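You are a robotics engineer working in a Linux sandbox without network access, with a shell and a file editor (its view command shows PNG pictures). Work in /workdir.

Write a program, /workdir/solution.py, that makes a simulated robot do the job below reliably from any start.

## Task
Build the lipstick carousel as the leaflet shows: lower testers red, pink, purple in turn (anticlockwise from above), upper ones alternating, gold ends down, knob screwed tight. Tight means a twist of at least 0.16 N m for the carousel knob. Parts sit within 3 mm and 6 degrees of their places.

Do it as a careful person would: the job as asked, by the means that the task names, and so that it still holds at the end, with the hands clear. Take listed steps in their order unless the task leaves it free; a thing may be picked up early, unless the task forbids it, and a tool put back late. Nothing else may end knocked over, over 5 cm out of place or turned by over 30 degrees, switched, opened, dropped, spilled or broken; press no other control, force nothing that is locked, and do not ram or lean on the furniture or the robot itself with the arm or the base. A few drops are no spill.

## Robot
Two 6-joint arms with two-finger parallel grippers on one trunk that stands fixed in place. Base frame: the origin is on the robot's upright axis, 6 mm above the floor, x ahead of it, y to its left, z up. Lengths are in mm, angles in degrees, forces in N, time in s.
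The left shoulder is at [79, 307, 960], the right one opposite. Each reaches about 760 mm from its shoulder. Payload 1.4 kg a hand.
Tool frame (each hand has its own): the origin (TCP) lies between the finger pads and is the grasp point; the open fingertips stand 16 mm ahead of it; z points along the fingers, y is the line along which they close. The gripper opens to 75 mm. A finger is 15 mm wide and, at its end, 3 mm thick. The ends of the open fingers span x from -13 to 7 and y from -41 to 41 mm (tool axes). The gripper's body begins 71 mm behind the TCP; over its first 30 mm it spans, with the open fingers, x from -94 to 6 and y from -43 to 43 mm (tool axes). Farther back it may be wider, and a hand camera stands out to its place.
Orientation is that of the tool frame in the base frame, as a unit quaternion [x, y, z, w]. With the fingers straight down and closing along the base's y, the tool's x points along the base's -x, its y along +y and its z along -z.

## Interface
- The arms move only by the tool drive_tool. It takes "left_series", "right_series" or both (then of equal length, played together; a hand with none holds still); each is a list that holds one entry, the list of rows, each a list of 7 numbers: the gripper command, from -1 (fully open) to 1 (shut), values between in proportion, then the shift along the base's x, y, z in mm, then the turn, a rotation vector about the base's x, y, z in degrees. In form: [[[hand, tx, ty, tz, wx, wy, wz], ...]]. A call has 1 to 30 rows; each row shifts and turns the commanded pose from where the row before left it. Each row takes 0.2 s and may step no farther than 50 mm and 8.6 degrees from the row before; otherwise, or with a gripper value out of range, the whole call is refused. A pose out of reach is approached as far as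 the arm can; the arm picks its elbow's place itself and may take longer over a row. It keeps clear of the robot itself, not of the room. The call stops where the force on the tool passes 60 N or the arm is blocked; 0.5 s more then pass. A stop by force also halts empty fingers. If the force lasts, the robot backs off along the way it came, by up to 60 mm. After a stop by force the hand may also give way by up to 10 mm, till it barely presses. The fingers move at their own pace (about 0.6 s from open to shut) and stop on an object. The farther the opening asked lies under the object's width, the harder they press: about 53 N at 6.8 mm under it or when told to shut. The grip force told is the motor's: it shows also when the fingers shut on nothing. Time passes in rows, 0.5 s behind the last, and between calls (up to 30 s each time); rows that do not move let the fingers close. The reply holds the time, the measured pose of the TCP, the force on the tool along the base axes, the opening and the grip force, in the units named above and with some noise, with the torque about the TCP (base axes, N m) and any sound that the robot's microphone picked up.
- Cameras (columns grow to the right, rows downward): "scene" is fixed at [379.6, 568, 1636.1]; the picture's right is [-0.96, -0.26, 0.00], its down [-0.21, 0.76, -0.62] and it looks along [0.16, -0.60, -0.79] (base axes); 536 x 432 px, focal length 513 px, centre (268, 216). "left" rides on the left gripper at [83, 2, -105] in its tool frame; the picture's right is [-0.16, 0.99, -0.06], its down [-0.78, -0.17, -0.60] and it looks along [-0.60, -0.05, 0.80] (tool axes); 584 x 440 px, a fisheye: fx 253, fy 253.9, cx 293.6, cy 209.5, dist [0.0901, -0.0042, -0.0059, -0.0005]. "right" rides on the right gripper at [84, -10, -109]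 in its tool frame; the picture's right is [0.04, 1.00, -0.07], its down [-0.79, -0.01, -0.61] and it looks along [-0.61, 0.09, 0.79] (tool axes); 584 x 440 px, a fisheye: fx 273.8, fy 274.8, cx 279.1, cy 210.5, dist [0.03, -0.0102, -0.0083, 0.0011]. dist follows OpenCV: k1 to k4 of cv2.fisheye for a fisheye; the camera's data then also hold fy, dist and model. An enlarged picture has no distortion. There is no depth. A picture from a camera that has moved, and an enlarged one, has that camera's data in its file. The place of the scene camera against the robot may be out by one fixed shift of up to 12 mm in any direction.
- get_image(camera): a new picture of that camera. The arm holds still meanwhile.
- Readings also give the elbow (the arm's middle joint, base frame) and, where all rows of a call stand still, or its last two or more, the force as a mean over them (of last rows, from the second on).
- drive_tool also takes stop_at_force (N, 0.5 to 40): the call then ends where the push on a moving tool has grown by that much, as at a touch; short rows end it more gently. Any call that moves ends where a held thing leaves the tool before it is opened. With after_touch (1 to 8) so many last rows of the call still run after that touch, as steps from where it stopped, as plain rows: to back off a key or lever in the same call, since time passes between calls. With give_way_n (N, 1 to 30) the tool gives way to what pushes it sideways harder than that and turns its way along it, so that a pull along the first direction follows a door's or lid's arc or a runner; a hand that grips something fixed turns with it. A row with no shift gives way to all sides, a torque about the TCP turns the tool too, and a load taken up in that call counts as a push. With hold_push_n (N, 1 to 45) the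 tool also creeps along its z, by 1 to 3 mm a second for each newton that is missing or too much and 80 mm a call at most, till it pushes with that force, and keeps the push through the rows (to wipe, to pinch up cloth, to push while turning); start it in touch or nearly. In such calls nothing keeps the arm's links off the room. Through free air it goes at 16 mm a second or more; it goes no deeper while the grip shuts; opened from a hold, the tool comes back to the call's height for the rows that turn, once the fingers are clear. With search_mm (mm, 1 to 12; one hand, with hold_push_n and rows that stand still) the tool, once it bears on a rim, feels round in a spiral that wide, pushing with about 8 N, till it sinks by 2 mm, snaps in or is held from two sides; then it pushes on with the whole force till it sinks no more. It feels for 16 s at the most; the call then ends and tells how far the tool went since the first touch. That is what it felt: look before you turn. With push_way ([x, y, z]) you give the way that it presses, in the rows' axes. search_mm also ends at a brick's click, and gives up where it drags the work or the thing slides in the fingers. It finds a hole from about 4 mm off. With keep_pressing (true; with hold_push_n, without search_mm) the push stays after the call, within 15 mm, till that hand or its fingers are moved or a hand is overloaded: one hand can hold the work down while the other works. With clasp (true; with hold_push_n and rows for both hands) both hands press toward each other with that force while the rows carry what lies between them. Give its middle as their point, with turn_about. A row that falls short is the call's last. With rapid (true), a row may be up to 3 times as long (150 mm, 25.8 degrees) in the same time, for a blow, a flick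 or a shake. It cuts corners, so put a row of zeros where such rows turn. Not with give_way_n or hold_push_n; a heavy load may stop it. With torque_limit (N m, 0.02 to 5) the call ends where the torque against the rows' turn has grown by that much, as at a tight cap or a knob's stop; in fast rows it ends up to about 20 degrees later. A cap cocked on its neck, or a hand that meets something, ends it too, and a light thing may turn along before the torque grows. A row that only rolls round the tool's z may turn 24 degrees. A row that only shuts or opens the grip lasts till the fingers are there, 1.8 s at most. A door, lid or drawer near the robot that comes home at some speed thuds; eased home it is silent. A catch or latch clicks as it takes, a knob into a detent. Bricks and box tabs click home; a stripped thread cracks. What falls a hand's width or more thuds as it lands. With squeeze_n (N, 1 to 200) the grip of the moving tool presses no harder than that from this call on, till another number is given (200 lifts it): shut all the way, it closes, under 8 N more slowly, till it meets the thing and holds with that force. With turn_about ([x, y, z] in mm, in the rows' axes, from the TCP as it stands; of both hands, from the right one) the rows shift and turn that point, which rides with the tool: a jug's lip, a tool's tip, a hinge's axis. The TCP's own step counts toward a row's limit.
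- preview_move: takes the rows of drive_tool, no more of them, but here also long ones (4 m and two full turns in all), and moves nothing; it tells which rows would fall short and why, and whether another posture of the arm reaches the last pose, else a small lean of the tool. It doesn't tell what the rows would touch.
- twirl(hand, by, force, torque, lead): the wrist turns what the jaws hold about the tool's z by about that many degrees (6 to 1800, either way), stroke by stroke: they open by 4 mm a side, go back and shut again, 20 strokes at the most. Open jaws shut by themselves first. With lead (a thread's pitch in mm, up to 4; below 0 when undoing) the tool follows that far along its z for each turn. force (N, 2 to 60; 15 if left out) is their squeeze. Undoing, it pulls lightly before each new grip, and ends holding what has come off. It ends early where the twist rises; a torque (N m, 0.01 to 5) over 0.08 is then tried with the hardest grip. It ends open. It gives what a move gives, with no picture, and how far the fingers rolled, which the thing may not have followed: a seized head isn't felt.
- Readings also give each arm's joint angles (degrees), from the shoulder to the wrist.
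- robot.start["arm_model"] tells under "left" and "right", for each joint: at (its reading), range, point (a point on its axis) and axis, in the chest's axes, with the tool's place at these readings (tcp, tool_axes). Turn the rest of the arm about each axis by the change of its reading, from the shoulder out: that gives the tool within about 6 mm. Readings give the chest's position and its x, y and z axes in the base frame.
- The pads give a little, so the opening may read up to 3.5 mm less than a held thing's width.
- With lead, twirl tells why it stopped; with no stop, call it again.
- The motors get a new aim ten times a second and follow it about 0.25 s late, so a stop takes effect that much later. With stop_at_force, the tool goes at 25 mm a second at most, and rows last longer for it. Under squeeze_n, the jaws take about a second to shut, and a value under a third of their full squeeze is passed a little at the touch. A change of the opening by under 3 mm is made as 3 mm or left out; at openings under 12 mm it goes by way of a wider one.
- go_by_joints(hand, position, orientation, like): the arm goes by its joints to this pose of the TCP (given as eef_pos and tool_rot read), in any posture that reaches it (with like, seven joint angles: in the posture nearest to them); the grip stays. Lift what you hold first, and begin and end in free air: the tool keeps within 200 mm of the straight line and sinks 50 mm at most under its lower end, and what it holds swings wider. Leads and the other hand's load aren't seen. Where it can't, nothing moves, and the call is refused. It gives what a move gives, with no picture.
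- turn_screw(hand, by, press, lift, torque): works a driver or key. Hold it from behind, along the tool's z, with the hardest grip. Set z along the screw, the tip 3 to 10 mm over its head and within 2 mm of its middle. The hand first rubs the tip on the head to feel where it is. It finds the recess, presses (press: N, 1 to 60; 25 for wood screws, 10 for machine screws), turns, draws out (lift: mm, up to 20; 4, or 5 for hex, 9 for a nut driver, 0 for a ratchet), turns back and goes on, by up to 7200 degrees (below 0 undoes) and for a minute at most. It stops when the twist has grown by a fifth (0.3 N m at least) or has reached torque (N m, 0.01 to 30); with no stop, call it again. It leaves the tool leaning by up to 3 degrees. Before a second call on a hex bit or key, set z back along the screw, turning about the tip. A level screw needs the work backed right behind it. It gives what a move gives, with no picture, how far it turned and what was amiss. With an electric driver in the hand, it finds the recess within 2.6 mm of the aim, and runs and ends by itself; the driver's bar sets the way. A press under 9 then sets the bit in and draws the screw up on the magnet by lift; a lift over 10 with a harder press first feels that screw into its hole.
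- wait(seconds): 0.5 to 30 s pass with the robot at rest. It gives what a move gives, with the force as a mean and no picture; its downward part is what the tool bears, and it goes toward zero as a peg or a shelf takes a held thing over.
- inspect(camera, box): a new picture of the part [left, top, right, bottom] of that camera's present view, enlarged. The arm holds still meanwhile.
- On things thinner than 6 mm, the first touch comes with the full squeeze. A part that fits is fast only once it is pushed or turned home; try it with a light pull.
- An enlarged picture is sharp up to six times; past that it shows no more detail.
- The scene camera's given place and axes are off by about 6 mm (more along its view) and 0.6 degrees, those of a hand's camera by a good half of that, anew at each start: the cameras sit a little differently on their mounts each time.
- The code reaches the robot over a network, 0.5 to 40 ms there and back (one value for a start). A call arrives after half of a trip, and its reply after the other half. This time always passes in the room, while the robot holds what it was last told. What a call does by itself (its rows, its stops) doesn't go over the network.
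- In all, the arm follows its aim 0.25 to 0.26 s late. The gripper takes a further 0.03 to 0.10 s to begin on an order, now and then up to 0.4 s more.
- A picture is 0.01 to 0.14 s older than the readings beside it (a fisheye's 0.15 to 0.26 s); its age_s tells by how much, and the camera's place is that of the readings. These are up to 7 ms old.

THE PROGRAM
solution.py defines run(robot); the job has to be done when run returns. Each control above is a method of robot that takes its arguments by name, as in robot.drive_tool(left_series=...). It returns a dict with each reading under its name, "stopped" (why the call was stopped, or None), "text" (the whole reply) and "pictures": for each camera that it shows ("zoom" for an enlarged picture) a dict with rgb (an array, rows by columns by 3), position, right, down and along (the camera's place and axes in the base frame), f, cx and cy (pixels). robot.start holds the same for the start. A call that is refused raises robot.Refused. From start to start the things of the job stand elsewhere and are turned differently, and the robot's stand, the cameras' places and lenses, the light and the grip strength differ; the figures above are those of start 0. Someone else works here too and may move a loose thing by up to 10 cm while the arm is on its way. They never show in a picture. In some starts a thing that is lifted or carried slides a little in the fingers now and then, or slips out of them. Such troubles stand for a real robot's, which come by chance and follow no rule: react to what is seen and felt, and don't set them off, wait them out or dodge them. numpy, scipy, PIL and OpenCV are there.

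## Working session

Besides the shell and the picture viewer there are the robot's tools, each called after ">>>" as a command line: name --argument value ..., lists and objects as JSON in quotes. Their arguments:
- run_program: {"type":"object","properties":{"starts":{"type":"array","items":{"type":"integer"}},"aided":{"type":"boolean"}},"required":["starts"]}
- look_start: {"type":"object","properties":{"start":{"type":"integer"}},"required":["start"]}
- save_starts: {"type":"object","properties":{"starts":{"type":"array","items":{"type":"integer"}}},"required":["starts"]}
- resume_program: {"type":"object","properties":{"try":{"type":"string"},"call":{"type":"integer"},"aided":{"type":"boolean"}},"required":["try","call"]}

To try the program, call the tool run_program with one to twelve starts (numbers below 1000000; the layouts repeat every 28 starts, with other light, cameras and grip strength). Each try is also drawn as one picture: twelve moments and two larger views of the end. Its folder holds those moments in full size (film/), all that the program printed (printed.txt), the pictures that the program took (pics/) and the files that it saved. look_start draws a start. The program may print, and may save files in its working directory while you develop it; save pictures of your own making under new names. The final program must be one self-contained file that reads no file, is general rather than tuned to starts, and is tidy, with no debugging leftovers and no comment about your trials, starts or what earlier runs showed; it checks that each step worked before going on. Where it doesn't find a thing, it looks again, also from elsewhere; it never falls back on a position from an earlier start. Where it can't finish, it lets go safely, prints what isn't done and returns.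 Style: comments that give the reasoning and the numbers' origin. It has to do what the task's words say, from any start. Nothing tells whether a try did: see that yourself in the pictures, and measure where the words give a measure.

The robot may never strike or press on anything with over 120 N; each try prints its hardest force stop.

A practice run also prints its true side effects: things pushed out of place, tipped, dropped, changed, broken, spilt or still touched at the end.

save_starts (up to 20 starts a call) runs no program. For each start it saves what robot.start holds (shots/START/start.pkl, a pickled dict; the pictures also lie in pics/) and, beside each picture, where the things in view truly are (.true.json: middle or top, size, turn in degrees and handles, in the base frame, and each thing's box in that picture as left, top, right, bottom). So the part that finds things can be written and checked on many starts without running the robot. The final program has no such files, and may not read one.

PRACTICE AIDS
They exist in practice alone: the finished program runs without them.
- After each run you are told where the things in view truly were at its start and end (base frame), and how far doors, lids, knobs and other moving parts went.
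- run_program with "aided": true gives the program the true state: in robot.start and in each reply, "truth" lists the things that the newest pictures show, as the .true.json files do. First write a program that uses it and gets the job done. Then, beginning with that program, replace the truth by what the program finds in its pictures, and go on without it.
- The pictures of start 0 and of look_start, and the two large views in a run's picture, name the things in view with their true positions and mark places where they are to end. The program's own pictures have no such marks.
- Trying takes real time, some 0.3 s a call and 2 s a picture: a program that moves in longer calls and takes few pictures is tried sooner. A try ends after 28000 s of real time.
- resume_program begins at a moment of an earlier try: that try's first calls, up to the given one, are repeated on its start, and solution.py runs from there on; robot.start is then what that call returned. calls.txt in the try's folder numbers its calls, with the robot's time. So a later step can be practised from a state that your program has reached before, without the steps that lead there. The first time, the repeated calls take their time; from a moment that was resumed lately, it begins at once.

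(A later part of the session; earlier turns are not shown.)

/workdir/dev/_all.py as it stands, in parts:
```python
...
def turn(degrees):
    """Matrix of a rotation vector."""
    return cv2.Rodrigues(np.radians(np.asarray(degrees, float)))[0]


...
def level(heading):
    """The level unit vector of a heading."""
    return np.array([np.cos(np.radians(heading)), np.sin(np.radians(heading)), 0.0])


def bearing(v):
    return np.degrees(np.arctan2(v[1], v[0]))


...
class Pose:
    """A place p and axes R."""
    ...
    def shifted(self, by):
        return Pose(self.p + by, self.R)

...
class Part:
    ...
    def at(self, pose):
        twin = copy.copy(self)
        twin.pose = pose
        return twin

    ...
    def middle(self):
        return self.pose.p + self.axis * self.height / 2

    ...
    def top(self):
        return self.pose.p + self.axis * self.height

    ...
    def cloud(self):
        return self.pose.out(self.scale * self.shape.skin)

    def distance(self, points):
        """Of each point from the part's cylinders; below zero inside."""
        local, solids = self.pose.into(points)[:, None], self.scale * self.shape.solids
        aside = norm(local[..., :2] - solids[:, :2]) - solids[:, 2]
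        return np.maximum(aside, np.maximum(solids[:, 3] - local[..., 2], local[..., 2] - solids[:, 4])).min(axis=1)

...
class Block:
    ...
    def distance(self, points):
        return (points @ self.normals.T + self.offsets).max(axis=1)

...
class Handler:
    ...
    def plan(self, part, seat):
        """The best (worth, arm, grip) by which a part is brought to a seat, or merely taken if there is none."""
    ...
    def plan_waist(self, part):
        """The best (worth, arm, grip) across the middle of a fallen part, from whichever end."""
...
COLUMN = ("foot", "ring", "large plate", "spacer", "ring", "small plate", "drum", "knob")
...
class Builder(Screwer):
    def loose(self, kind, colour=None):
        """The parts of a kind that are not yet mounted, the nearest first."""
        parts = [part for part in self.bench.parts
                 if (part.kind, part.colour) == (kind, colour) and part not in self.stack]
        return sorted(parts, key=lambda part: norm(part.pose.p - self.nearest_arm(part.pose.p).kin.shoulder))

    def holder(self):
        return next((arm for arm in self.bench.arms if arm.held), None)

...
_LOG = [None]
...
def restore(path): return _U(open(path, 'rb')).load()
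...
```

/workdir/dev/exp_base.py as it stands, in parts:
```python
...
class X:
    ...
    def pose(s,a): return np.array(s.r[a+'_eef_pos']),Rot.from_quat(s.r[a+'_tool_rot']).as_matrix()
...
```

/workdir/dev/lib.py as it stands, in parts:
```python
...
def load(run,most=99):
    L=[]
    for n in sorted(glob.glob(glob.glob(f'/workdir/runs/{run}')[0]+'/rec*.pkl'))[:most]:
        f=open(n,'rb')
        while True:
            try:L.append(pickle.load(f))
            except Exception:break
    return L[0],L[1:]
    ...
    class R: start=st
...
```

```bash
cd /workdir && cat src/60_bench.py; cat dev/build.sh dev/resume.sh; ls dev | head -100
```

```text
# --------------------------------------------------------------------------
# The bench: what stands where
# --------------------------------------------------------------------------

LARGE_PARTS = [(kind, None) for kind in ("large plate", "small plate", "drum")]
SMALL_PARTS = ([("tester", colour) for colour in 2 * CAP_COLOURS]
               + [(kind, None) for kind in ("spacer", "knob", "ring", "ring")])
BODY_PAINTS = {"foot": "maroon", "large plate": "cream", "small plate": "cream", "drum": "maroon", "spacer": "maroon",
               "knob": "gold", "ring": "steel"}
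RACK_FLOOR = 4.0
REACH = 785.0       # on the counter, no fingertip gets farther from its shoulder
RESTS = {"left": (340, 310, 1030), "right": (240, -470, 1000)}      # the left arm has a shelf behind it
# Lookout posts (x, y outward, z, heading inward, tilt).  Near the middle they clear the
# post on a counter of ordinary height; together they vary every joint, for the calibration.
LOOKOUTS = [(350, 280, 1040, 25, 15), (400, 150, 1030, 30, 15), (400, 90, 1030, 0, 22), (450, 130, 1030, 15, 40),
            (450, 240, 1030, -20, 22), (450, 400, 1000, 10, 20), (520, 380, 950, 50, 25), (560, 320, 930, 70, 32),
            (590, 310, 930, 25, 28)]


class Bench:
    def __init__(self, robot):
        self.robot = robot
        self.arms = self.left, self.right = Arm(robot, "left"), Arm(robot, "right")
        self.left.other, self.right.other = self.right, self.left
        self.parts, self.foot, self.clutter = [], None, np.zeros((0, 3))
        self.scale, self.table = 1.0, 740.0     # first guesses; both are measured in the survey

    def retire(self, arm):
        """Back and outward, clear of the work."""
        rest = Pose(RESTS[arm.side], attitude(-20 * arm.sign, 10))
        if norm(rest.p - arm.pose.p) > 15 or norm(rest.minus(arm.pose)[3:]) > 3:
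            Room(self, arm).travel(rest)

    def tour(self, arm):
        """Wide pictures from all lookout posts that an empty hand can go to."""
        views = []
        for x, y, z, heading, tilt in () if arm.held else LOOKOUTS:
            pose, room = Pose([x, arm.sign * y, z], attitude(-arm.sign * heading, tilt)), Room(self, arm)
            if room.gap(arm.posture_for(pose)[0]) > ENOUGH:
                room.travel(pose)
                arm.open_wide()
                views.append(arm.look(arm.camera.out([[-0.9, -0.25, 1], [0.9, -0.25, 1]])))
        self.retire(arm)
        return views

    def overview(self, arm):
        """A hand's whole picture, with the grain smoothed away."""
        picture = self.robot.get_image(camera=arm.side)["pictures"][arm.side]
        return cv2.GaussianBlur(np.float32(picture["rgb"]), (0, 0), 1.5)

    def change(self, arm, before):
        """How much the counter has changed since a resting hand's overview; the hand may have crept by a pixel."""
        pixels = np.float32([arm.fisheye(box(range(400, 780, 4), range(-440, 441, 4), [self.table + 10]))])
        now, then, high, low = (cv2.remap(image, pixels, None, cv2.INTER_LINEAR)[0] for image in
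                                (self.overview(arm), before, cv2.dilate(before, None), cv2.erode(before, None)))
        now, scale = now / np.median(now, axis=0), np.median(then, axis=0)
        return np.maximum(now - high / scale, low / scale - now).max()

    def steady_tour(self):
        """Each arm tours while the other keeps watch; if something is moved meanwhile, they begin anew."""
        for arm in self.arms:
            self.retire(arm)
        for _ in range(3):
            views, changes = [], []
            for arm in self.arms:
                before = self.overview(arm.other)
                views += self.tour(arm)
                changes.append(self.change(arm.other, before))
            note('overview change', changes)  #D
            if max(changes) < 0.17:       # of the counter's brightness; the grain makes about 0.05
                break
        return views

    def place_views(self, views):
        for view in views:
            arm = view.arm
            tool = arm.kin.truth(view.reading)
            view.expected = view.pose = tool @ arm.mount()
            view.hands[0] = HandAt(arm.shape, tool, view.reading.opening)

    def fit_arms(self, views, finds):
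        sightings = [sighting for find in finds for sighting in find.sightings]
        for find in finds:
            for sighting in find.sightings:
                sighting.part = find.original
        for slack in (300, 30, 6, 3, 2, 1.5):
            if slack < 5:
                for sighting in sightings:
                    sighting.trace()
                    sighting.match(slack)
            calibrate(self, sightings, slack)
        note('calib', len(sightings), np.array([v.pose.minus(v.arm.kin.truth(v.reading) @ v.arm.mount()) for v in views]).std(0), np.mean([s.share() for s in sightings]), 100 * self.scale, self.table)  #D
        self.place_views(views)

    def find_foot(self, views):
        """The foot is by far the thickest maroon patch; seen from all sides, it calibrates the arms."""
        places = []
        for view in views:
            maroon = cv2.medianBlur(np.uint8(suits(view.shades(), "maroon") > 0.5), 9)
            _, thickness, _, pixel = cv2.minMaxLoc(cv2.distanceTransform(maroon, cv2.DIST_L2, 3))
            place = view.on_level(pixel, self.table)
            if thickness * view.pose.into(place)[2] / view.f > 25:
                places.append(place)
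        if len(places) < 4:
            raise Trouble("the carousel's foot is not to be seen")
        self.foot = Part("foot", Pose(np.median(places, axis=0)), self.scale)
        self.parts.append(self.foot)
        for shift, angle in ((14, 2.5), (3, 0.6)):
            finds = [Find([view], self.foot, Belief(self.foot.pose, shift, shift, angle, angle, view.expected.p))
                     for view in views]
            least = 0.85 * np.median([find.edges for find in finds])
            self.fit_arms(views, [find for find in finds if find.edges > least])

    def likely_places(self, part, views, others):
        """Places on the counter where the views agree on the part's paint, the likeliest first."""
        paint = part.colour or BODY_PAINTS[part.kind]
        xs, ys = np.arange(330, 850, 4.0), np.arange(-560, 560, 4.0)
        grid = np.stack(np.meshgrid(xs, ys, part.badge[2], indexing="ij"), axis=-1)[:, :, 0]
        votes, voters = np.zeros(grid.shape[:2]), np.full(grid.shape[:2], 0.3)
        for view in views:
            pixels = view.project(grid)
            vote = view.paint(paint, pixels)
            # A view in which a (black) finger is in the way has no say.
            weight = view.covers(pixels) * np.maximum(1 - view.paint("black", pixels), vote)
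            weight = weight * (300 / norm(grid - view.pose.p)).clip(0, 1) ** 2
            votes, voters = votes + weight * vote, voters + weight
        votes, size = votes / voters, min(part.radius, 50) / 4
        votes = ndimage.gaussian_filter(votes, 0.5 * size) - 0.5 * ndimage.gaussian_filter(votes, 1.5 * size)
        peaks = (votes == ndimage.maximum_filter(votes, int(2 * size) + 1)) & (votes > 0.05)
        places = grid[peaks][np.argsort(-votes[peaks])]
        places = places[cdist(places[:, :2], [arm.kin.shoulder[:2] for arm in self.arms]).min(axis=1) < REACH]
        for other in others:
            places = places[other.distance(places - (part.badge[2] - part.pose.p[2] - 5) * UP) > 2]
        return places

    def best_views(self, part, views, others, most):
        """The views that show most of a part."""
        cloud, others = thinned(part.cloud(), 30), [other for other in others if other is not part]
        worth = [view.sees(cloud, others).mean() ** 2 * view.f / norm(part.middle - view.pose.p) for view in views]
        return [views[i] for i in np.argsort(worth)[::-1][:most] if worth[i] > 0.1]

    def bareness(self, find, others):
        """How much of what shows right round a find is grey; a print on a box has no counter round it."""
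        points = np.r_[find.part.middle[:2], self.table] + (find.part.reach + 6) * circle(24)
        shades = [view.pick(view.shades(), view.project(points[view.sees(points, others, find.part)]))[:, 1]
                  for view in (sighting.view for sighting in find.sightings)]
        return np.mean(np.concatenate([[0], *shades]) < 0.25)

    def rate(self, part, views, others):
        """Seeks a part about where it is thought to be; gives the score, and a twin at the pose found."""
        find = Find(self.best_views(part, views, others, 3), part, resting(part, 2.0), others)
        score = find.score * (1.0 if part.colour else min(1.0, 0.4 + self.bareness(find, others)))
        if find.part.fallen and not part.colour:        # only a tester is long enough to lean on something
            score *= 0.92 * (abs(find.part.lean - 90) < 10)
        note('  candidate', part, find.part.middle, find.part.lean, find.score, score)  #D
        return score * all(other.distance(find.part.middle[None])[0] > 5 for other in others), find.part

    def search(self, part, views, others, most=20):
        """Rates the likeliest places on the counter for a part with the lean and the height that it has."""
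        ratings, cups = [], len(part.shape.cups)
        spins = range(0, 360, 30) if part.fallen else range(0, 360 // cups, 15) if cups else ()
        for place in self.likely_places(part, views, others)[:most]:
            trial = part.at(part.pose.shifted(place - part.badge))
            if spins:
                chosen = self.best_views(trial, views, others, 1 + part.fallen)
                trial = max((Find(chosen, part, resting(trial.at(trial.pose.turned([0, 0, spin], place)), 4.0), others)
                             for spin in spins), key=lambda find: find.score).part
            ratings.append(self.rate(trial, views, others))
            if max(score for score, _ in ratings) > (GOOD if len(ratings) < 6 else FAIR):
                break
        return ratings

    def settle(self, ratings, views, others):
        """The best rated twin, if any is good enough; a doubtful one is looked at again, enlarged."""
        for score, twin in sorted(ratings, key=lambda rating: -rating[0])[:3]:
            for view in self.best_views(twin, views, others, 1) if 0.3 < score < FAIR else ():
                Room(self, view.arm).travel(view.arm.kin.truth(view.reading))
                closer, twin = self.rate(twin, [view.arm.look(ball(twin.middle, twin.reach + 8))], others)
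                note('closer', twin, score, closer)  #D
                score = closer + 0.3 * (score - 0.3)
                self.retire(view.arm)
            if score >= FAIR:
                return twin
        return None

    def find_parts(self, views, wanted):
        """Gives those that it did not find."""
        missing = []
        for kind, colour in wanted:
            part = Part(kind, Pose([0, 0, self.table]), self.scale, colour)
            if colour:
                part.pose, part.sunk = part.pose.shifted(RACK_FLOOR * self.scale * UP), CUP_DEPTH
            twin = self.settle(self.search(part, views, self.parts), views, self.parts)
            note('search', part, twin and twin.pose.p)  #D
            if twin:
                self.parts.append(twin)
            else:
                missing.append((kind, colour and "cap"))
        return missing

    def sort_colours(self, views):
        """Shares out the colours among the testers, two of each; that is surer than naming each on its own."""
        testers, colours, costs = [part for part in self.parts if part.colour], 2 * CAP_COLOURS, []
        for tester in testers:
            shades = [view.pick(view.shades(), view.project(points))
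                      for view in self.best_views(tester, views, self.parts, 6)
                      for paint, points in Sighting(view, tester, self.parts).painted().items() if paint != "gold"]
            hue, saturation, brightness = np.vstack(shades or [[0, 0, 1]]).T[:3]
            off = np.median([wrap(hue), saturation, np.log(brightness)], axis=1) - [CAP_SHADES[c] for c in colours]
            costs.append(norm(off / SHADE_SPREAD) ** 2)
            note('  shade', tester, off[0] + CAP_SHADES[colours[0]], costs[-1][:5])  #D
        for i, j in zip(*linear_sum_assignment(costs)):
            testers[i].colour = colours[j]

    def recalibrate(self, views):
        finds = []
        for part in self.parts:
            belief = Belief(part.pose, 1.8, 1.2, 0, spin_of(part, 1))
            most = 3 if part.colour else len(views) if part.radius > 50 else 6      # wide discs tell the most
            finds += [Find([view], part, belief, self.parts) for view in self.best_views(part, views, self.parts, most)]
        self.fit_arms(views, [find for find in finds if find.edges > 0.5 and find.fit > 0.55])

    def find_clutter(self, views):
        """Columns of points over the counter, away from the kit, behind which no view shows bare counter."""
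        levels = self.table + np.arange(7, 100, 7)
        points = box(np.arange(400, 740, 6), np.arange(-560, 520, 6), levels)
        bare, filled = np.zeros(len(points)), np.zeros(len(points))
        for view in views:
            pixels = view.project(points)
            saturation, brightness = view.pick(view.shades(), pixels).T[1:3]
            bare += view.covers(pixels) & (saturation < 0.35) & (brightness > 0.6)
            filled += view.covers(pixels) & (saturation > 0.35)
        solid = (bare < 1) & (filled >= 3)
        for part in self.parts:
            solid[solid] = part.distance(points[solid]) > 14
        self.clutter = points[np.logical_and.accumulate(solid.reshape(-1, len(levels)), axis=1).ravel()]

    def interpret(self, views):
        """Calibrates the arms and finds the kit in the pictures of a tour."""
        for arm in self.arms:
            own = [view for view in views if view.arm is arm]
            balance_colours(arm, own, self.table)
            find_mount(arm, own)
        self.place_views(views)
        self.find_foot(views)
        missing = []
        for wanted in (LARGE_PARTS, SMALL_PARTS):
            missing = self.find_parts(views, missing + wanted)
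            self.recalibrate(views)
        missing = self.find_parts(views, missing)
        if missing:
            raise Trouble("not to be seen: " + ", ".join(kind for kind, _ in missing))
        self.sort_colours(views)
        self.parts += [Part("socket", Pose(np.r_[part.pose.p[:2], self.table]), self.scale)
                       for part in self.parts if part.colour]
        self.find_clutter(views)
        self.ground = Delaunay([part.pose.p[:2] for part in self.parts])

    def stances(self, part, floors):
        """Twins of a part in the ways in which it may have come to rest on floors of these heights."""
        leans = (0, 90, 50) if part.colour else (0, 90) if part.height > part.radius else (0,)
        for lean, floor in itertools.product(leans, floors):
            twin = part.at(Pose([0, 0, floor + part.radius * np.sin(np.radians(lean))], turn([lean, 0, 0])))
            twin.sunk = -1.0
            if floor > self.table and part.colour:      # in a cup, or across the cups
                twin.sunk = -1.0 if lean else CUP_DEPTH
                twin.pose = twin.pose.shifted(10.0 * (lean == 90) * UP)
            yield twin

    def find_again(self, loose, suspect, views, floors):
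        """Checks on the loose parts, and seeks those that were moved or have fallen; gives those not found."""
        others = [part for part in self.parts if part.kind != "socket"]
        ratings = {part: [self.rate(part, views, [other for other in others if other is not part])] for part in loose}
        astray = [part for part in loose if ratings[part][0][0] < (FAIR if part is suspect else LIKELY)]
        others = [part for part in others if part not in astray]
        twins = {part: ratings[part][0][1] for part in loose if part not in astray}
        for part in astray:
            # In doubt it is where it was; and an empty cup of the rack looks much like a ring.
            ratings[part] = [(score + 0.04, twin) for score, twin in ratings[part]]
            taken = others + [other for other in self.parts if (other.kind, part.kind) == ("socket", "ring")]
            for trial in self.stances(part, floors):
                if max(score for score, _ in ratings[part]) < GOOD:
                    ratings[part] += self.search(trial, views, taken, 3 if trial.fallen else 20)
            twin = self.settle(ratings[part], views, others)
            note('again', part, twin and (twin.middle, twin.axis, check(twin)))  #D
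            if twin:
                twins[part] = twin
                others.append(twin)
        shifts = [twin.pose.p - part.pose.p for part, twin in twins.items() if min(part.sunk, twin.sunk) > 0]
        for part in self.parts:
            if part in twins:
                part.pose, part.sunk = twins[part].pose, twins[part].sunk
            elif part.kind == "socket" and shifts:        # the rack goes with its testers
                part.pose = part.pose.shifted(np.median(shifts, axis=0) * [1, 1, 0])
        self.find_clutter(views)
        return [part for part in loose if part not in twins]

    def survey(self):
        """Tours until the whole kit is found."""
        for _ in range(3):
            try:
                return self.interpret(self.steady_tour())
            except Trouble as trouble:
                print(f"Looking again, for {trouble}.")
                note('AGAIN', trouble)  #D
                self.parts, self.scale = [], 1.0
                for arm in self.arms:
                    arm.kin.errors = ERROR_MEAN.copy()
                    arm.refresh()
        raise Trouble("the kit was not found complete")


#!/bin/bash
# usage: build.sh [extra files...]  -> dev solution with recorder ; build.sh final
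cd /workdir
if [ "$1" = final ]; then cat src/[0-9]*.py | grep -v '#D$' > solution.py; else cat src/[0-9]*.py dev/hooks.py "$@" dev/rec.py > solution.py; fi
python -c "import ast;ast.parse(open('solution.py').read())" && wc -l solution.py
#!/bin/bash
# resume.sh RUNDIR CALL [extra]: embeds that checkpoint
cd /workdir
python - "$@" <<'P'
import sys,base64,zlib
b=base64.b64encode(zlib.compress(open(f'runs/{sys.argv[1]}/ck_{sys.argv[2]}.pkl','rb').read())).decode()
open('/tmp/res.py','w').write(f'''
def run(robot):
    import base64,zlib,io
    robot.n={sys.argv[2]}
    b=_U(io.BytesIO(zlib.decompress(base64.b64decode("{b}")))).load()
    globals().get('experiment',Builder.build)(b)
''')
P
shift; shift; dev/build.sh /tmp/res.py "$@"
_all.py
a.png
all0.png
all12.png
all24.png
b.png
build.sh
dims.py
e1.py
e2.py
e3.py
e4.py
e5.py
e6.py
e7.py
e8.py
e9.py
ed.py
exp_base.py
fitk.py
hooks.py
kin.py
kn.py
knobs.json
lg.sh
lib.py
lm.py
m.py
m1.py
mont.py
moves.py
mv.py
rec.py
replay.py
resume.sh
rr.py
sfm.py
st.py
t1.py
t10.py
t11.py
t12.py
t13.py
t14.py
t15.py
t16.py
t17.py
t18.py
t19.py
t2.py
t20.py
t21.py
t22.py
t23.py
t24.py
t25.py
t26.py
t27.py
t28.py
t29.py
t3.py
t30.py
t31.py
t32.py
t33.py
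t34.py
t35.py
t4.py
t40.py
t41.py
t42.py
t43.py
t44.py
t45.py
t46.py
t47.py
t5.py
t6.py
t7.py
t8.py
t9.py
x_drop.py
x_pin.py
x_pin2.py
x_tight.py
```

```bash
cd /workdir; ls runs/038_start141 runs/038_start135; grep -n "left the tool" runs/038_start141/calls.txt runs/038_start135/calls.txt | cut -c1-400; head -5 runs/038_start141/calls.txt | cut -c1-300; cat dev/hooks.py dev/rec.py; cat dev/x_drop.py
```

```text
runs/038_start135:
calls.txt
film
film.png
pics
printed.txt
solution.py

runs/038_start141:
calls.txt
film
film.png
pics
printed.txt
solution.py
1 3.0 s drive_tool
2 5.0 s drive_tool
3 5.0 s get_image
4 6.5 s drive_tool
5 6.5 s inspect


# ---------------- development hooks (not in the final program) ----------------
def tilt_of(axes): return np.degrees(np.arctan2(-axes[2, 0], -axes[2, 2]))
_LOG = [None]
def _fmt(a):
    if isinstance(a, (float, np.floating)): return '%.2f' % a
    if isinstance(a, Pose): return '<%s h%.1f t%.1f>' % (np.round(a.p, 1), heading_of(a.R), tilt_of(a.R))
    if isinstance(a, (tuple, list)): return '(' + ' '.join(map(_fmt, a)) + ')'
    if isinstance(a, np.ndarray): return '[' + ' '.join('%.2f' % v for v in a.ravel()) + ']'
    return str(a)
def note(*a):
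    r = globals().get('REC')
    if _LOG[0] is not False: print(('%d:' % r.n) if r else '', *map(_fmt, a), file=_LOG[0], flush=True)
def draw(view,sightings,text='',k=1,gamma=0.75):
    im=cv2.resize((255*(view.rgb[:,:,::-1]/255)**gamma).astype(np.uint8),None,fx=k,fy=k,interpolation=cv2.INTER_CUBIC)
    for s in sightings:
        if not len(s.points) or s.view is not view: continue
        px=view.project(s.places());ok=(s.strength>0)&(np.abs(s.misses())<1.8*s.tolerance)
        for p,o in zip(px,ok): cv2.circle(im,tuple(int(v) for v in np.clip(((p+.5)*k-.5)*16,-1e6,1e6)),18,(0,255,0) if o else (255,80,0),-1,cv2.LINE_AA,4)
    im=np.ascontiguousarray(im[::-1,::-1])
    cv2.putText(im,text,(3,20),0,0.7,(0,0,0),4);cv2.putText(im,text,(3,20),0,0.7,(0,255,255),2)
    return im
def show(tag, views, sightings):
    r = globals().get('REC')
    if r:
        for i, v in enumerate(views):
            cv2.imwrite('d_%04d_%d_%s.jpg' % (r.n, i, tag.replace(' ', '_')), draw(v, sightings, '%d %s' % (r.n, tag)))
_KN={'carousel foot':'foot','thrust ring':'ring','large carousel plate':'large plate','small carousel plate':'small plate','spacer tube':'spacer','sign drum':'drum','carousel knob':'knob'}
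def check(*parts):
    r = globals().get('REC')
    for p in parts:
        c = [t for t in (getattr(r, 'truth', None) or []) if _KN.get(t['name'], t['name'].replace('lipstick ', '')) == str(p)]
        if c:
            t = min(c, key=lambda t: norm(p.middle - t['centre']))
            note('     TRUTH', p, t['centre'], 'tilt', t['tilt'], 'yaw', t['yaw'], 'est-true', p.middle - t['centre'], 'lean', p.lean)
import pickle as _pkl
class _P(_pkl.Pickler):
    def persistent_id(s, o):
        if isinstance(o, type) and globals().get(o.__name__) is o and o.__module__ == __name__: return 'c:' + o.__name__
        if o is globals().get('REC', 0.5): return 'robot'
        if isinstance(o, Shape): return 's:' + [k for k, v in SHAPES.items() if v is o][0]
class _U(_pkl.Unpickler):
    def persistent_load(s, k): return globals().get('REC') if k == 'robot' else SHAPES[k[2:]] if k[0] == 's' else globals()[k[2:]]
def checkpoint(b):
    r = globals().get('REC')
    if r:
        with open('ck_%d.pkl' % r.n, 'wb') as f: _P(f).dump(b)
        note('CHECKPOINT', r.last['clock'])
def restore(path): return _U(open(path, 'rb')).load()
def knob_truth():
    d = {t['name']: t for t in getattr(globals().get('REC'), 'truth', None) or []}
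    f, n = d.get('carousel foot'), d.get('carousel knob')
    return (f['centre'], f['yaw'], f['tilt'], 'rel', (n['yaw'] - f['yaw']) % 360) if f and n else ''


# ---------------- development recorder (not in the final program) ----------------
import pickle as _pk, time as _tm, traceback as _tb
np.set_printoptions(precision=2, suppress=True, linewidth=170)
class _Rec:
    def __init__(s, robot):
        s._r = robot; s.start = robot.start; s.Refused = robot.Refused; s.n = 0; s.truth = None
        s.f = open('rec.pkl', 'wb'); _pk.dump(dict(robot.start), s.f); s.last = robot.start
    def __getattr__(s, name):
        fn = getattr(s._r, name)
        def call(**k):
            r = fn(**k); s.n += 1
            if name not in ('inspect','get_image'): s.last = r
            else: s.truth = r.get('truth')
            if 'heard' in r['text']: note('HEARD', r['text'].split('heard')[1][:60].strip(), {k: v for k, v in r.items() if 'hear' in k or 'sound' in k})
            _pk.dump((name, k, dict(r)), s.f); s.f.flush()
            if s.f.tell() > 35e6: s.f = open('rec_%04d.pkl' % s.n, 'wb')
            return r
        return call
_run = run
def run(robot):
    global REC
    _LOG[0] = open('log.txt', 'w'); REC = _Rec(robot); t = _tm.time(); c = _tm.process_time()
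    try: _run(REC)
    except Exception: note(_tb.format_exc()); print(_tb.format_exc().strip().split('\n')[-1])
    import resource; print('real %.0f cpu %.0f MB %d' % (_tm.time() - t, _tm.process_time() - c, resource.getrusage(0).ru_maxrss / 1000))

_pick=Handler.pick;_done=set()
def _dropping(self,arm,part,grip):
    _pick(self,arm,part,grip)
    rng=np.random.default_rng(int(abs(part.pose.p[0])*1000))
    if arm.held and id(part) not in _done:
        _done.add(id(part))
        if rng.random()>(0.4 if part.colour else 0.5): return
        way=unit((self.foot.pose.p-part.pose.p)*[1,1,0])
        up=rng.uniform(-12,35)
        arm.follow([arm.pose.shifted(up*UP+max(up,0)*0.4*way)])
        arm.grip=float(1-2*(width_of(part)+5)/75)
        arm.drive([arm.command.shifted(k*(8*UP+3*way)) for k in (1,2,3)])
        arm.set_fingers(0)
        note('DROP',part,up+30)
        raise Stopped('the held thing left the tool')
Handler.pick=_dropping
Screwer.tighten=lambda *a:None
```

```bash
cd /workdir && grep -l "left the tool" runs/*/printed.txt | wc -l; grep -c "left the tool" runs/03[3-8]*/printed.txt; ls runs/036_start123 | head -20
```

```text
24
runs/033_start111/printed.txt:0
runs/034_start111/printed.txt:0
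runs/035_start112/printed.txt:0
runs/035_start113/printed.txt:0
runs/035_start114/printed.txt:0
runs/035_start115/printed.txt:0
runs/035_start116/printed.txt:1
runs/035_start117/printed.txt:0
runs/035_start118/printed.txt:0
runs/035_start119/printed.txt:0
runs/036_start112/printed.txt:0
runs/036_start120/printed.txt:0
runs/036_start121/printed.txt:0
runs/036_start122/printed.txt:1
runs/036_start123/printed.txt:0
runs/036_start124/printed.txt:2
runs/036_start125/printed.txt:1
runs/036_start127/printed.txt:0
runs/037_start126/printed.txt:0
runs/037_start128/printed.txt:0
runs/037_start129/printed.txt:1
runs/037_start130/printed.txt:1
runs/037_start131/printed.txt:2
runs/037_start132/printed.txt:0
runs/037_start133/printed.txt:0
runs/037_start134/printed.txt:1
runs/038_start135/printed.txt:2
runs/038_start136/printed.txt:2
runs/038_start137/printed.txt:0
runs/038_start138/printed.txt:0
runs/038_start139/printed.txt:1
runs/038_start140/printed.txt:0
runs/038_start141/printed.txt:1
runs/038_start142/printed.txt:0
calls.txt
ck_104.pkl
ck_138.pkl
ck_165.pkl
ck_198.pkl
ck_234.pkl
ck_263.pkl
ck_296.pkl
ck_325.pkl
ck_353.pkl
ck_375.pkl
ck_412.pkl
ck_44.pkl
ck_450.pkl
ck_486.pkl
ck_526.pkl
ck_556.pkl
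ck_654.pkl
ck_750.pkl
ck_79.pkl
```

```bash
cd /workdir && sed -n 95,175p runs/038_start141/calls.txt | tr '\n' ';'; echo; ls runs/038_start141/pics | grep png | sed -n 40,100p | tr '\n' ' '; cat dev/m.py; ls runs/038_start141/film
```

```text
95 155.1 s inspect;96 157.9 s drive_tool;97 164.7 s drive_tool;98 166.2 s drive_tool;99 166.2 s inspect;100 168.0 s drive_tool;101 168.0 s inspect;102 170.2 s drive_tool;103 172.2 s drive_tool;104 176.3 s drive_tool;105 176.3 s inspect;106 176.4 s inspect;107 178.3 s drive_tool;108 178.3 s inspect;109 178.4 s inspect;110 180.2 s drive_tool;111 180.2 s inspect;112 180.2 s inspect;113 182.4 s drive_tool;114 182.4 s inspect;115 182.4 s inspect;116 184.6 s drive_tool;117 191.2 s drive_tool;118 191.9 s drive_tool;119 192.8 s drive_tool;120 194.3 s drive_tool;121 194.3 s inspect;122 194.4 s inspect;123 197.1 s drive_tool;124 201.0 s drive_tool;125 201.0 s inspect;126 203.1 s drive_tool;127 203.1 s inspect;128 204.1 s drive_tool;129 204.2 s inspect;130 206.0 s drive_tool;131 207.9 s drive_tool;132 213.7 s drive_tool;133 213.7 s inspect;134 213.8 s inspect;135 215.2 s drive_tool;136 215.2 s inspect;137 215.2 s inspect;138 216.5 s drive_tool;139 216.5 s inspect;140 216.5 s inspect;141 218.2 s drive_tool;142 218.2 s inspect;143 218.2 s inspect;144 220.3 s drive_tool;145 226.9 s drive_tool;146 227.6 s drive_tool;147 228.5 s drive_tool;148 230.1 s drive_tool;149 230.1 s inspect;150 230.1 s inspect;151 234.2 s drive_tool;152 235.1 s drive_tool;153 236.2 s drive_tool;154 239.4 s drive_tool;155 239.4 s inspect;156 241.2 s drive_tool;157 241.2 s inspect;158 243.1 s drive_tool;159 245.0 s drive_tool;160 246.9 s drive_tool;161 246.9 s inspect;162 247.9 s drive_tool;163 249.8 s drive_tool;164 253.0 s drive_tool;165 259.1 s drive_tool;166 259.1 s get_image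;167 260.6 s drive_tool;168 260.6 s inspect;169 262.8 s drive_tool;170 262.8 s inspect;171 265.0 s drive_tool;172 265.0 s inspect;173 267.2 s drive_tool;174 267.2 s inspect;175 270.0 s drive_tool;
085_zoom.png 088_zoom.png 090_zoom.png 093_zoom.png 095_zoom.png 097_zoom.png 100_zoom.png 102_left.png 109_zoom.png 114_zoom.png 119_zoom.png 121_zoom.png 126_zoom.png 127_zoom.png 129_zoom.png 130_zoom.png 132_zoom.png 133_zoom.png 135_zoom.png 136_zoom.png 143_zoom.png 144_zoom.png 147_zoom.png 150_zoom.png 152_zoom.png 156_zoom.png 157_zoom.png 160_zoom.png 161_zoom.png 163_zoom.png 164_zoom.png 166_zoom.png 167_zoom.png 174_zoom.png 175_zoom.png 181_zoom.png 183_zoom.png 187_zoom.png 193_right.png 195_zoom.png 197_zoom.png 199_zoom.png 202_zoom.png 204_zoom.png 206_zoom.png 208_zoom.png 210_zoom.png 212_zoom.png 215_right.png 216_left.png 219_zoom.png 221_zoom.png 223_zoom.png 225_zoom.png 227_zoom.png 230_zoom.png 232_zoom.png 234_zoom.png 236_zoom.png 238_left.png 241_zoom.png # m.py cols size file...   montage
import sys,glob,cv2,numpy as np
n,sz=int(sys.argv[1]),int(sys.argv[2]);o=[]
for g in sys.argv[3:]:
    for f in sorted(glob.glob('/workdir/runs/'+g)):
        i=cv2.imread(f);k=sz/max(i.shape[:2]);i=cv2.resize(i,None,fx=k,fy=k,interpolation=cv2.INTER_AREA);o.append(i)
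H=max(i.shape[0] for i in o);W=max(i.shape[1] for i in o)
o=[cv2.copyMakeBorder(i,0,H-i.shape[0],0,W-i.shape[1],0) for i in o]
while len(o)%n:o.append(0*o[0])
cv2.imwrite('/workdir/dev/a.png',np.vstack([np.hstack(o[i:i+n]) for i in range(0,len(o),n)]))
00_0s.png
01_26s.png
02_64s.png
03_90s.png
04_146s.png
05_191s.png
06_267s.png
07_356s.png
08_463s.png
09_590s.png
10_829s.png
11_974s.png
```

```bash
cd /workdir && for f in $(grep -l "left the tool" runs/*/log.txt); do if ! grep -q DROP $f; then echo "== $f"; grep -n -B3 "STOP.*left the tool" $f | grep -E "gripped|STOP|move" | cut -c1-230 | sed 's/stopped in //; s/the held thing left the tool; the commanded pose is now the measured one//'; grep -A400 "STOP.*left the tool" $f | grep -E " again " | head -3 | cut -c1-200; fi; done
```

```text
== runs/012_start28/log.txt
363-234:   move right 1 <[ 484.8 -175.4  804.8] h8.6 t46.1> miss [0.19 -0.16 0.01 -0.03 0.07 -0.00] F [-0.90 -0.50 -0.20] op 33.40
364-235:  gripped 18.40 19.05
365:236: STOP right row 6 (right hand):  <[ 487.1 -176.4  831.1] h8.2 t46.8> [0.10 0.90 -1.70]
== runs/026_start71/log.txt
201-70:   move left 4 <[491.   36.3 965.6] h-31.4 t51.2> miss [-0.11 -0.16 -0.01 0.12 -0.64 -0.10] F [0.40 -1.20 -1.10] op 33.90
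202:71: STOP left row 26 (left hand):  <[490.7  38.4 818. ] h-30.9 t63.5> [0.10 -0.20 -0.50]
== runs/028_start110/log.txt
1574-841:   move left 10 <[471.  196.8 969.6] h-65.3 t42.1> miss [0.13 0.28 -0.12 -0.26 0.15 0.18] F [-0.30 -0.10 -0.40] op 75.00
1576-844:   move left 13 <[ 340.7  310.1 1031.7] h-20.0 t10.3> miss [0.04 0.10 0.29 -0.05 0.07 0.05] F [0.30 0.30 -0.60] op 75.00
1577:845: STOP right row 3 (right hand):  <[553.1 205.2 944.6] h60.4 t78.7> [0.00 0.40 0.50]
== runs/028_start111/log.txt
1882-1137:   move left 5 <[623.9 124.3 941.4] h1.6 t54.1> miss [0.13 -1.21 -0.30 -2.78 0.41 -1.01] F [0.00 0.10 -3.60] op 26.20
1884-1138:   move left 20 <[606.5 234.8 927.8] h72.9 t-1.6> miss [-1.79 9.80 8.83 20.58 6.02 -4.16] F [2.00 -0.90 20.40] op 26.00
1885:1139: STOP left row 8 (left hand):  <[576.3 187.8 874.6] h27.1 t32.3> [0.80 -0.80 -0.40]
== runs/035_start116/log.txt
135:55: STOP left row 13 (left hand):  <[ 550.7   57.9 1000.6] h-34.8 t50.1> [-3.70 1.40 -2.30]
145: again ring ([595.63 107.64 748.89] [0.00 -0.00 1.00] None)
== runs/036_start122/log.txt
875-461:  gripped 27.70 28.00
876-462:   move left 6 <[586.4 201.  796.7] h-11.3 t44.3> miss [0.03 -0.01 -0.26 -1.25 0.09 0.08] F [0.40 -0.40 -1.50] op 27.70
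878:463: STOP left row 6 (left hand):  <[586.7 191.4 853.5] h-12.1 t45.4> [-0.20 0.40 -0.30]
511: again small plate ([600.36 203.64 752.60] [0.00 -0.00 1.00] None)
== runs/036_start124/log.txt
186-79:  gripped 29.30 29.21
187-80:   move left 6 <[482.8 124.6 789.8] h-22.7 t57.4> miss [0.13 -0.32 -0.21 -1.73 0.05 0.07] F [1.00 0.90 -2.60] op 29.30
189:81: STOP left row 6 (left hand):  <[486.9 122.3 890.8] h-22.8 t58.8> [0.80 -0.30 0.40]
796-432:  gripped 28.80 29.21
797:433: STOP left row 7 (left hand):  <[650.5 157.9 799.8] h-13.4 t45.4> [-1.60 0.80 0.60]
129: again large plate ([489.70 119.89 750.41] [-0.00 -0.00 1.00] None)
481: again small plate ([650.58 157.29 749.44] [0.00 0.00 1.00] None)
== runs/036_start125/log.txt
195-85:  gripped 25.50 25.95
196:86: STOP left row 7 (left hand):  <[649.  172.7 806.6] h-20.3 t61.7> [0.50 -0.30 1.40]
176: again large plate ([652.76 171.14 760.50] [-0.00 -0.00 1.00] None)
```

```bash
cd /workdir && cat > solution.py <<'E'
import numpy as np, time
def run(robot):
    s = robot.start
    print(s.get("stopped"), s["clock"], s["right_eef_pos"])
    for i in range(24):
        r = robot.get_image(camera="scene")
        print(round(r.get("clock", -1), 2), [(t["centre"], t["tilt"]) for t in r["truth"] if t["name"].startswith("red")])
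        time.sleep(0.2)
E
```

```text
(no output)
```

>>> resume_program --try "038_start141" --call 160 --aided true

```text
start 141: the program ran to its end; ended at 252 s after 24 calls; force stops 0; side effects: none; picture: runs/039_start141/film.png
truly, at the start (base frame, mm): carousel foot middle [523.0, 62.0, 860.0], turned -107.0 degrees; thrust ring middle [721.0, 48.0, 754.0], turned -93.0 degrees; thrust ring middle [529.0, 408.0, 754.0], turned -77.0 degrees; large carousel plate middle [601.0, 278.0, 768.0], turned -86.0 degrees; spacer tube middle [490.0, 386.0, 775.0], turned -63.0 degrees; small carousel plate middle [414.0, 221.0, 768.0], turned -90.0 degrees; sign drum middle [607.0, -80.0, 773.0], turned -83.0 degrees; red lipstick tester middle [511.0, -261.0, 789.0], turned 73.0 degrees; pink lipstick tester middle [520.0, -198.0, 789.0], turned -168.0 degrees; purple lipstick tester middle [430.0, -161.0, 789.0], turned -174.0 degrees; red lipstick tester middle [466.0, -132.0, 789.0], turned -132.0 degrees; pink lipstick tester middle [457.0, -195.0, 789.0], turned -146.0 degrees; purple lipstick tester middle [574.0, -265.0, 789.0], turned 109.0 degrees; orange lipstick tester middle [493.0, -165.0, 789.0], turned 58.0 degrees; brown lipstick tester middle [484.0, -228.0, 789.0], turned -40.0 degrees; orange lipstick tester middle [538.0, -294.0, 789.0], turned 70.0 degrees
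truly, at the end (base frame, mm): carousel foot middle [523.0, 62.0, 860.0], turned -107.0 degrees; thrust ring middle [523.0, 62.0, 772.0], turned -101.0 degrees; thrust ring middle [529.0, 408.0, 754.0], turned -77.0 degrees; large carousel plate middle [523.0, 62.0, 795.0], turned -107.0 degrees; spacer tube middle [490.0, 386.0, 775.0], turned -63.0 degrees; small carousel plate middle [414.0, 221.0, 768.0], turned -90.0 degrees; sign drum middle [607.0, -80.0, 773.0], turned -83.0 degrees; red lipstick tester middle [511.0, -261.0, 789.0], turned 73.0 degrees; pink lipstick tester middle [520.0, -198.0, 789.0], turned -168.0 degrees; purple lipstick tester middle [430.0, -162.0, 789.0], turned -174.0 degrees; red lipstick tester middle [148.0, -153.0, 55.0], turned -172.0 degrees; pink lipstick tester middle [457.0, -195.0, 789.0], turned -146.0 degrees; purple lipstick tester middle [574.0, -265.0, 789.0], turned 109.0 degrees; orange lipstick tester middle [493.0, -165.0, 789.0], turned 58.0 degrees; brown lipstick tester middle [484.0, -228.0, 789.0], turned -40.0 degrees; orange lipstick tester middle [538.0, -294.0, 789.0], turned 70.0 degrees
stopped in row 7 (right hand): the held thing left the tool; the commanded pose is now the measured one 246.9 [433.9, -41.3, 888.2]
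-1 [([511.0, -261.0, 789.0], 0), ([421.0, -111.0, 761.0], 86)]
-1 [([511.0, -261.0, 789.0], 0), ([375.0, -109.0, 759.0], 90)]
-1 [([511.0, -261.0, 789.0], 0), ([330.0, -110.0, 671.0], 117)]
-1 [([511.0, -261.0, 789.0], 0), ([283.0, -114.0, 147.0], 138)]
-1 [([511.0, -261.0, 789.0], 0), ([135.0, -89.0, 147.0], 97)]
-1 [([511.0, -261.0, 789.0], 0), ([138.0, -124.0, 79.0], 149)]
-1 [([511.0, -261.0, 789.0], 0), ([148.0, -153.0, 55.0], 90)]
-1 [([511.0, -261.0, 789.0], 0), ([148.0, -153.0, 55.0], 90)]
-1 [([511.0, -261.0, 789.0], 0), ([148.0, -153.0, 55.0], 90)]
-1 [([511.0, -261.0, 789.0], 0), ([148.0, -153.0, 55.0], 90)]
-1 [([511.0, -261.0, 789.0], 0), ([148.0, -153.0, 55.0], 90)]
-1 [([511.0, -261.0, 789.0], 0), ([148.0, -153.0, 55.0], 90)]
-1 [([511.0, -261.0, 789.0], 0), ([148.0, -153.0, 55.0], 90)]
-1 [([511.0, -261.0, 789.0], 0), ([148.0, -153.0, 55.0], 90)]
-1 [([511.0, -261.0, 789.0], 0), ([148.0, -153.0, 55.0], 90)]
-1 [([511.0, -261.0, 789.0], 0), ([148.0, -153.0, 55.0], 90)]
-1 [([511.0, -261.0, 789.0], 0), ([148.0, -153.0, 55.0], 90)]
-1 [([511.0, -261.0, 789.0], 0), ([148.0, -153.0, 55.0], 90)]
-1 [([511.0, -261.0, 789.0], 0), ([148.0, -153.0, 55.0], 90)]
-1 [([511.0, -261.0, 789.0], 0), ([148.0, -153.0, 55.0], 90)]
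-1 [([511.0, -261.0, 789.0], 0), ([148.0, -153.0, 55.0], 90)]
-1 [([511.0, -261.0, 789.0], 0), ([148.0, -153.0, 55.0], 90)]
-1 [([511.0, -261.0, 789.0], 0), ([148.0, -153.0, 55.0], 90)]
-1 [([511.0, -261.0, 789.0], 0), ([148.0, -153.0, 55.0], 90)]
```

```bash
cd /workdir && cp final_v1.py solution.py && ls runs/038_start135/pics | grep json | tail -3 && cat runs/038_start135/pics/$(ls runs/038_start135/pics | grep zoom.json | tail -1) && cat > dev/t50.py <<'E'
import sys,glob,json,cv2,numpy as np
run=sys.argv[1];P=np.array(list(map(float,sys.argv[2:5])));o=[]
for f in sorted(glob.glob(f'/workdir/runs/{run}/pics/*zoom.json'),key=lambda f:int(f.split('/')[-1].split('_')[0]))[-24:]:
    c=json.load(open(f));d=P-c['position'];z=d@c['along']
    u,v=c['cx']+c['f']*(d@c['right'])/z,c['cy']+c['f']*(d@c['down'])/z
    im=cv2.imread(f[:-4]+'png')
    if z>0 and 0<u<im.shape[1] and 0<v<im.shape[0]:
        h=int(70*c['f']/z);o.append(cv2.resize(cv2.getRectSubPix(im,(2*h,2*h),(u,v)),(300,300),interpolation=cv2.INTER_CUBIC)[::-1,::-1])
while len(o)%4:o.append(0*o[0])
cv2.imwrite('/workdir/dev/a.png',np.vstack([np.hstack(o[i:i+4]) for i in range(0,len(o),4)][:3]))
E
python dev/t50.py 038_start135 534 -111 753; cat dev/t47.py | head -40; cat dev/rr.py | head -30
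```

```text
984_zoom.json
986_zoom.json
988_left.json
{"position": [485.6, -371.1, 987.6], "right": [-0.5642, 0.8199, -0.0971], "down": [0.352, 0.3452, 0.8701], "along": [0.7468, 0.4568, -0.4834], "f": 211.8, "cx": 292.9, "cy": 311.0, "age_s": 0.245}from lib import *
# pin planning on all recorded final checkpoints
for d in sorted(glob.glob('/workdir/runs/02[568]*')):
    c=sorted(glob.glob(d+'/ck_*.pkl'),key=lambda s:int(s.split('_')[-1][:-4]))
    b=None
    for f in c:
        try: x=restore(f)
        except Exception as e: continue
        if x.stack[-1].kind=='knob': b=x;break
    if not b: continue
    knob=b.stack[-1];w=min(b.bench.arms,key=lambda arm:norm(arm.pose.p-knob.pose.p));arm=w.other
    tilt0=np.interp(norm((knob.pose.p-w.kin.shoulder)[:2]),(540,620),(50,60))
    hs=b.sweep(w,lambda h:gripping(knob,h,tilt0),30)
    plate,options=b.plates()[0],[]
    for (cost,heading),tilt,roll in itertools.product(b.headings(arm,plate.pose.p),(68,64,60),(-90,90)):
        pose=pressing(b.foot.pose.p+b.foot.scale*(RIM[1]*UP-RIM[0]*level(heading)),heading,tilt,roll);before=pose.shifted(5*UP-14*level(heading))
        options.append((cost+0.2*(68-tilt),[backed(before),before,pose],(round(heading),tilt,roll)))
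    o=[]
    for h in (hs[0],hs[-1]):
        r=Room(b.bench,arm,[b.foot,plate],gripping(knob,h,tilt0)).choose(options,0);o.append((round(r[0],1),r[2]))
    P=r[1] and r[1][2]
    g=P and min(bl.distance(P.into(plate.pose.out(plate.radius*circle(200)))-sh).min() for bl,sh in arm.shape.blocks(0))
    print(d[14:],b.foot.pose.p,arm.side,o,'plate gap %.1f'%(g or 0))
from lib import *
st,L=load(sys.argv[1]);a,b=int(sys.argv[2]),int(sys.argv[3]);names=sys.argv[4:]
for n in range(a,b+1):
    name,k,r=L[n-1];side=k.get('camera') or k.get('hand') or ('left' if 'left_series' in k else 'right')
    if name=='inspect': print(n,'look',side,end=' ')
    else: print(n,name[:5],side,len(k.get(side+'_series',[[]])[0]),r['clock'],r[side+'_eef_pos'],'F',r[side+'_ft_force'],'T',r[side+'_torque'],'op',r[side+'_opening'],r[side+'_grasp_force'],r['stopped'] or '',{q:r[q] for q in r if 'sound' in q or 'hear' in q} or '',end=' ')
    print([(tname(t),t['centre'],t['tilt'],t['yaw']) for t in r.get('truth',[]) if any(x in t['name'] for x in names)])
```

View /workdir/dev/a.png

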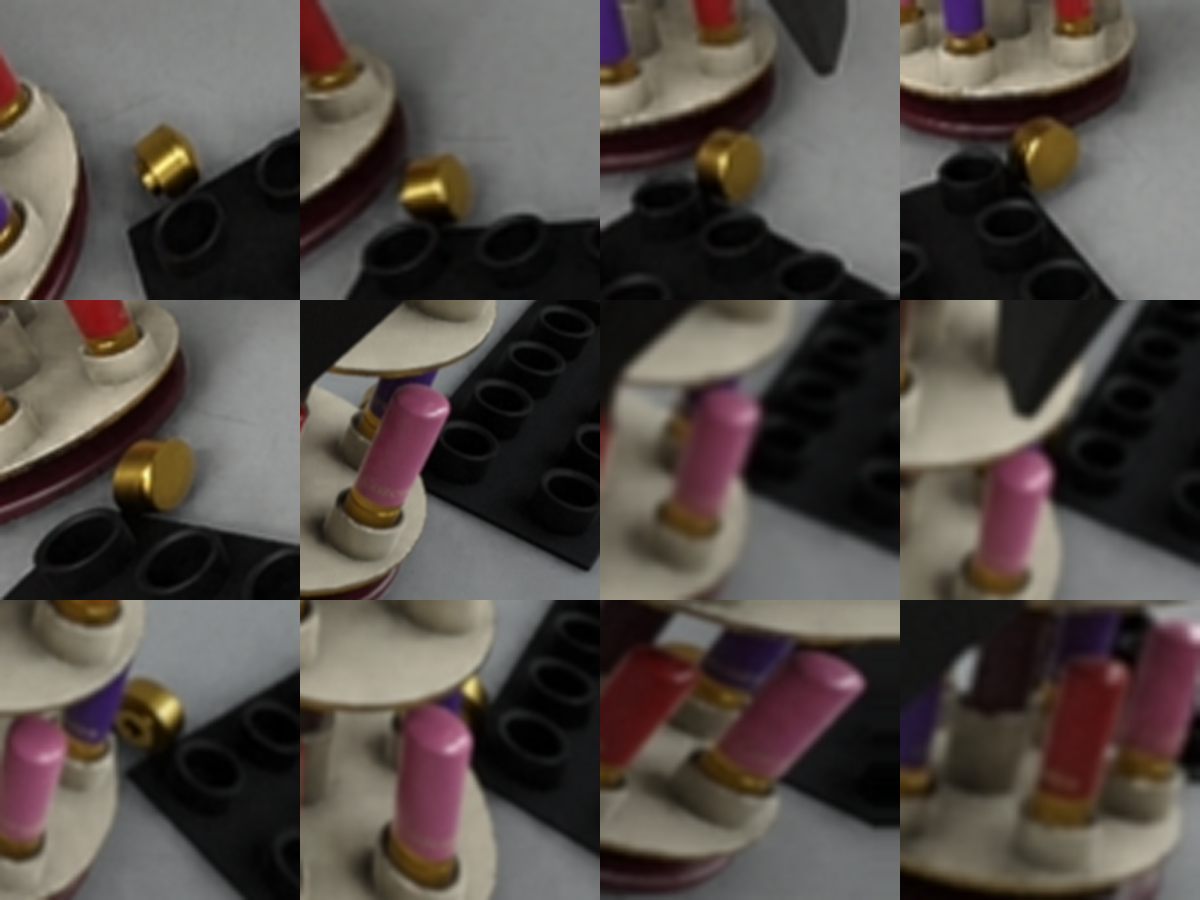

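```bash
cd /workdir && nproc && cat dev/lib.py | head -30 && cat dev/ed.py && cat > dev/t51.py <<'E'
# coverage of the grips on parts that have fallen and rolled; usage: t51.py kind n
from lib import *
import multiprocessing as mp, collections
def states(kind):
    for d in sorted(glob.glob('/workdir/runs/03[56]*')):
        c=sorted(glob.glob(d+'/ck_*.pkl'),key=lambda s:int(s.split('_')[-1][:-4]));got=[]
        for f in c:
            b=restore(f);col=[p for p in b.stack if not p.colour];top=col[-1]
            nxt='tester' if len(top.riders)<len(top.shape.cups) else (COLUMN+('x',))[len(col)]
            if nxt==kind and not b.holder(): got.append(f)
        if got: yield got
def scene(f,kind,seed):
    b=restore(f);rng=np.random.default_rng(seed);b.side=0
    L=b.loose(kind) if kind!='tester' else [p for p in b.bench.parts if p.colour and p not in b.stack]
    part=L[rng.integers(len(L))];pts=np.vstack([p.cloud() for p in b.bench.parts if p is not part]+[b.bench.clutter])
    for _ in range(1000):
        m=part.pose.p+rng.uniform(0,0.7)*(b.foot.pose.p-part.pose.p)+rng.normal(0,45,3);m[2]=b.bench.table+part.radius
        h=rng.uniform(0,360);R=turn([0,0,h])@turn([0,90,0]);t=part.at(Pose(m-R[:,2]*part.height/2,R))
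        if t.distance(pts).min()>0 and m[0]>390: break
    for s in range(int(rng.uniform(0,120))):
        u=t.at(t.pose.shifted(level(h+90)))
        if u.distance(pts).min()<0 or u.middle[0]<390: break
        t=u
    part.pose,part.sunk=t.pose,-1.0
    return b,part,t.distance(pts).min()
def one(a):
    b,part,g=scene(*a);t=time.time()
    r='head' if b.plan(part,None)[1] else 'waist' if b.plan_waist(part)[1] else 'none'
    return r,a,part.middle,bearing(part.axis),part.middle-b.foot.pose.p,g,time.time()-t
if __name__=='__main__':
    import lib;lib._LOG[0]=False
    for kind in sys.argv[2:]:
        S=list(states(kind));rng=np.random.default_rng(0)
        jobs=[(str(rng.choice(S[i%len(S)])),kind,i) for i in range(int(sys.argv[1]))]
        with mp.Pool() as p: R=p.map(one,jobs)
        print(kind,collections.Counter(r[0] for r in R),'time',np.max([r[-1] for r in R]))
        for r in R:
            if r[0]=='none': print('  ',r[1][0][14:],r[1][2],r[2].round(),round(r[3]),r[4][:2].round(),round(r[5],1))
E
cd dev && sed -i '1a import time' t51.py && time python t51.py 48 knob tester spacer drum
```

```text
2
import os
os.environ['OPENBLAS_NUM_THREADS']='1'
import glob,os,sys
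_src=''.join(open(f).read() for f in sorted(glob.glob('/workdir/src/[0-9]*.py'))+['/workdir/dev/hooks.py'])
if open('/workdir/dev/_all.py').read()!=_src:
    _t='/workdir/dev/_all%d'%os.getpid();open(_t,'w').write(_src);os.replace(_t,'/workdir/dev/_all.py')
from _all import *
import _all as S
import pickle,json,time
np.set_printoptions(precision=2,suppress=True,linewidth=160)
def truth(s):
    T={}
    for c in('scene','left','right'):
        for t in json.load(open(f'/workdir/shots/{s}/pics/000_{c}.true.json'))['things']:
            T[(t['name'],tuple(t['centre']))]=t
    return list(T.values())
def mont(ims,n,path='/workdir/dev/a.png',sz=None):
    H=max(i.shape[0] for i in ims);W=max(i.shape[1] for i in ims);o=[]
    for i in ims:
        c=np.zeros((H,W,3),np.uint8);c[:i.shape[0],:i.shape[1]]=i
        if sz: c=cv2.resize(c,(sz,sz*H//W),interpolation=cv2.INTER_AREA)
        o.append(c)
    while len(o)%n:o.append(np.zeros_like(o[0]))
    cv2.imwrite(path,np.vstack([np.hstack(o[i:i+n]) for i in range(0,len(o),n)]))
def rd_of(l,play=0):
    a=l['cam'];r=l['r'];return Reading(Pose(r[a+'_eef_pos'],Rotation.from_quat(r[a+'_tool_rot']).as_matrix()),np.array(r[a+'_joint angles'])[JOINTS],play,r[a+'_opening'])
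def cam_of(p): return Pose(p['position'],turn(turn_of(np.c_[p['right'],p['down'],p['along']])))
def load(run,most=99):
    L=[]
    for n in sorted(glob.glob(glob.glob(f'/workdir/runs/{run}')[0]+'/rec*.pkl'))[:most]:
import glob
def sub(name,*pairs):
    p=glob.glob('/workdir/src/%s*.py'%name)[0] if not name.startswith('/') else name
    s=open(p).read()
    for a,b in zip(pairs[::2],pairs[1::2]):
        assert s.count(a)>=1,('missing',a)
        s=s.replace(a,b)
    open(p,'w').write(s)
def cut(name,a,b,new):
    p=glob.glob('/workdir/src/%s*.py'%name)[0];s=open(p).read();i=s.index(a);j=s.index(b,i+1) if b else len(s)
    open(p,'w').write(s[:i]+new+s[j:])Traceback (most recent call last):
  File "/workdir/dev/t51.py", line 32, in <module>
    import lib;lib._LOG[0]=False
               ^^^^^^^^
AttributeError: module 'lib' has no attribute '_LOG'

real	0m0.698s
user	0m0.469s
sys	0m0.106s
```

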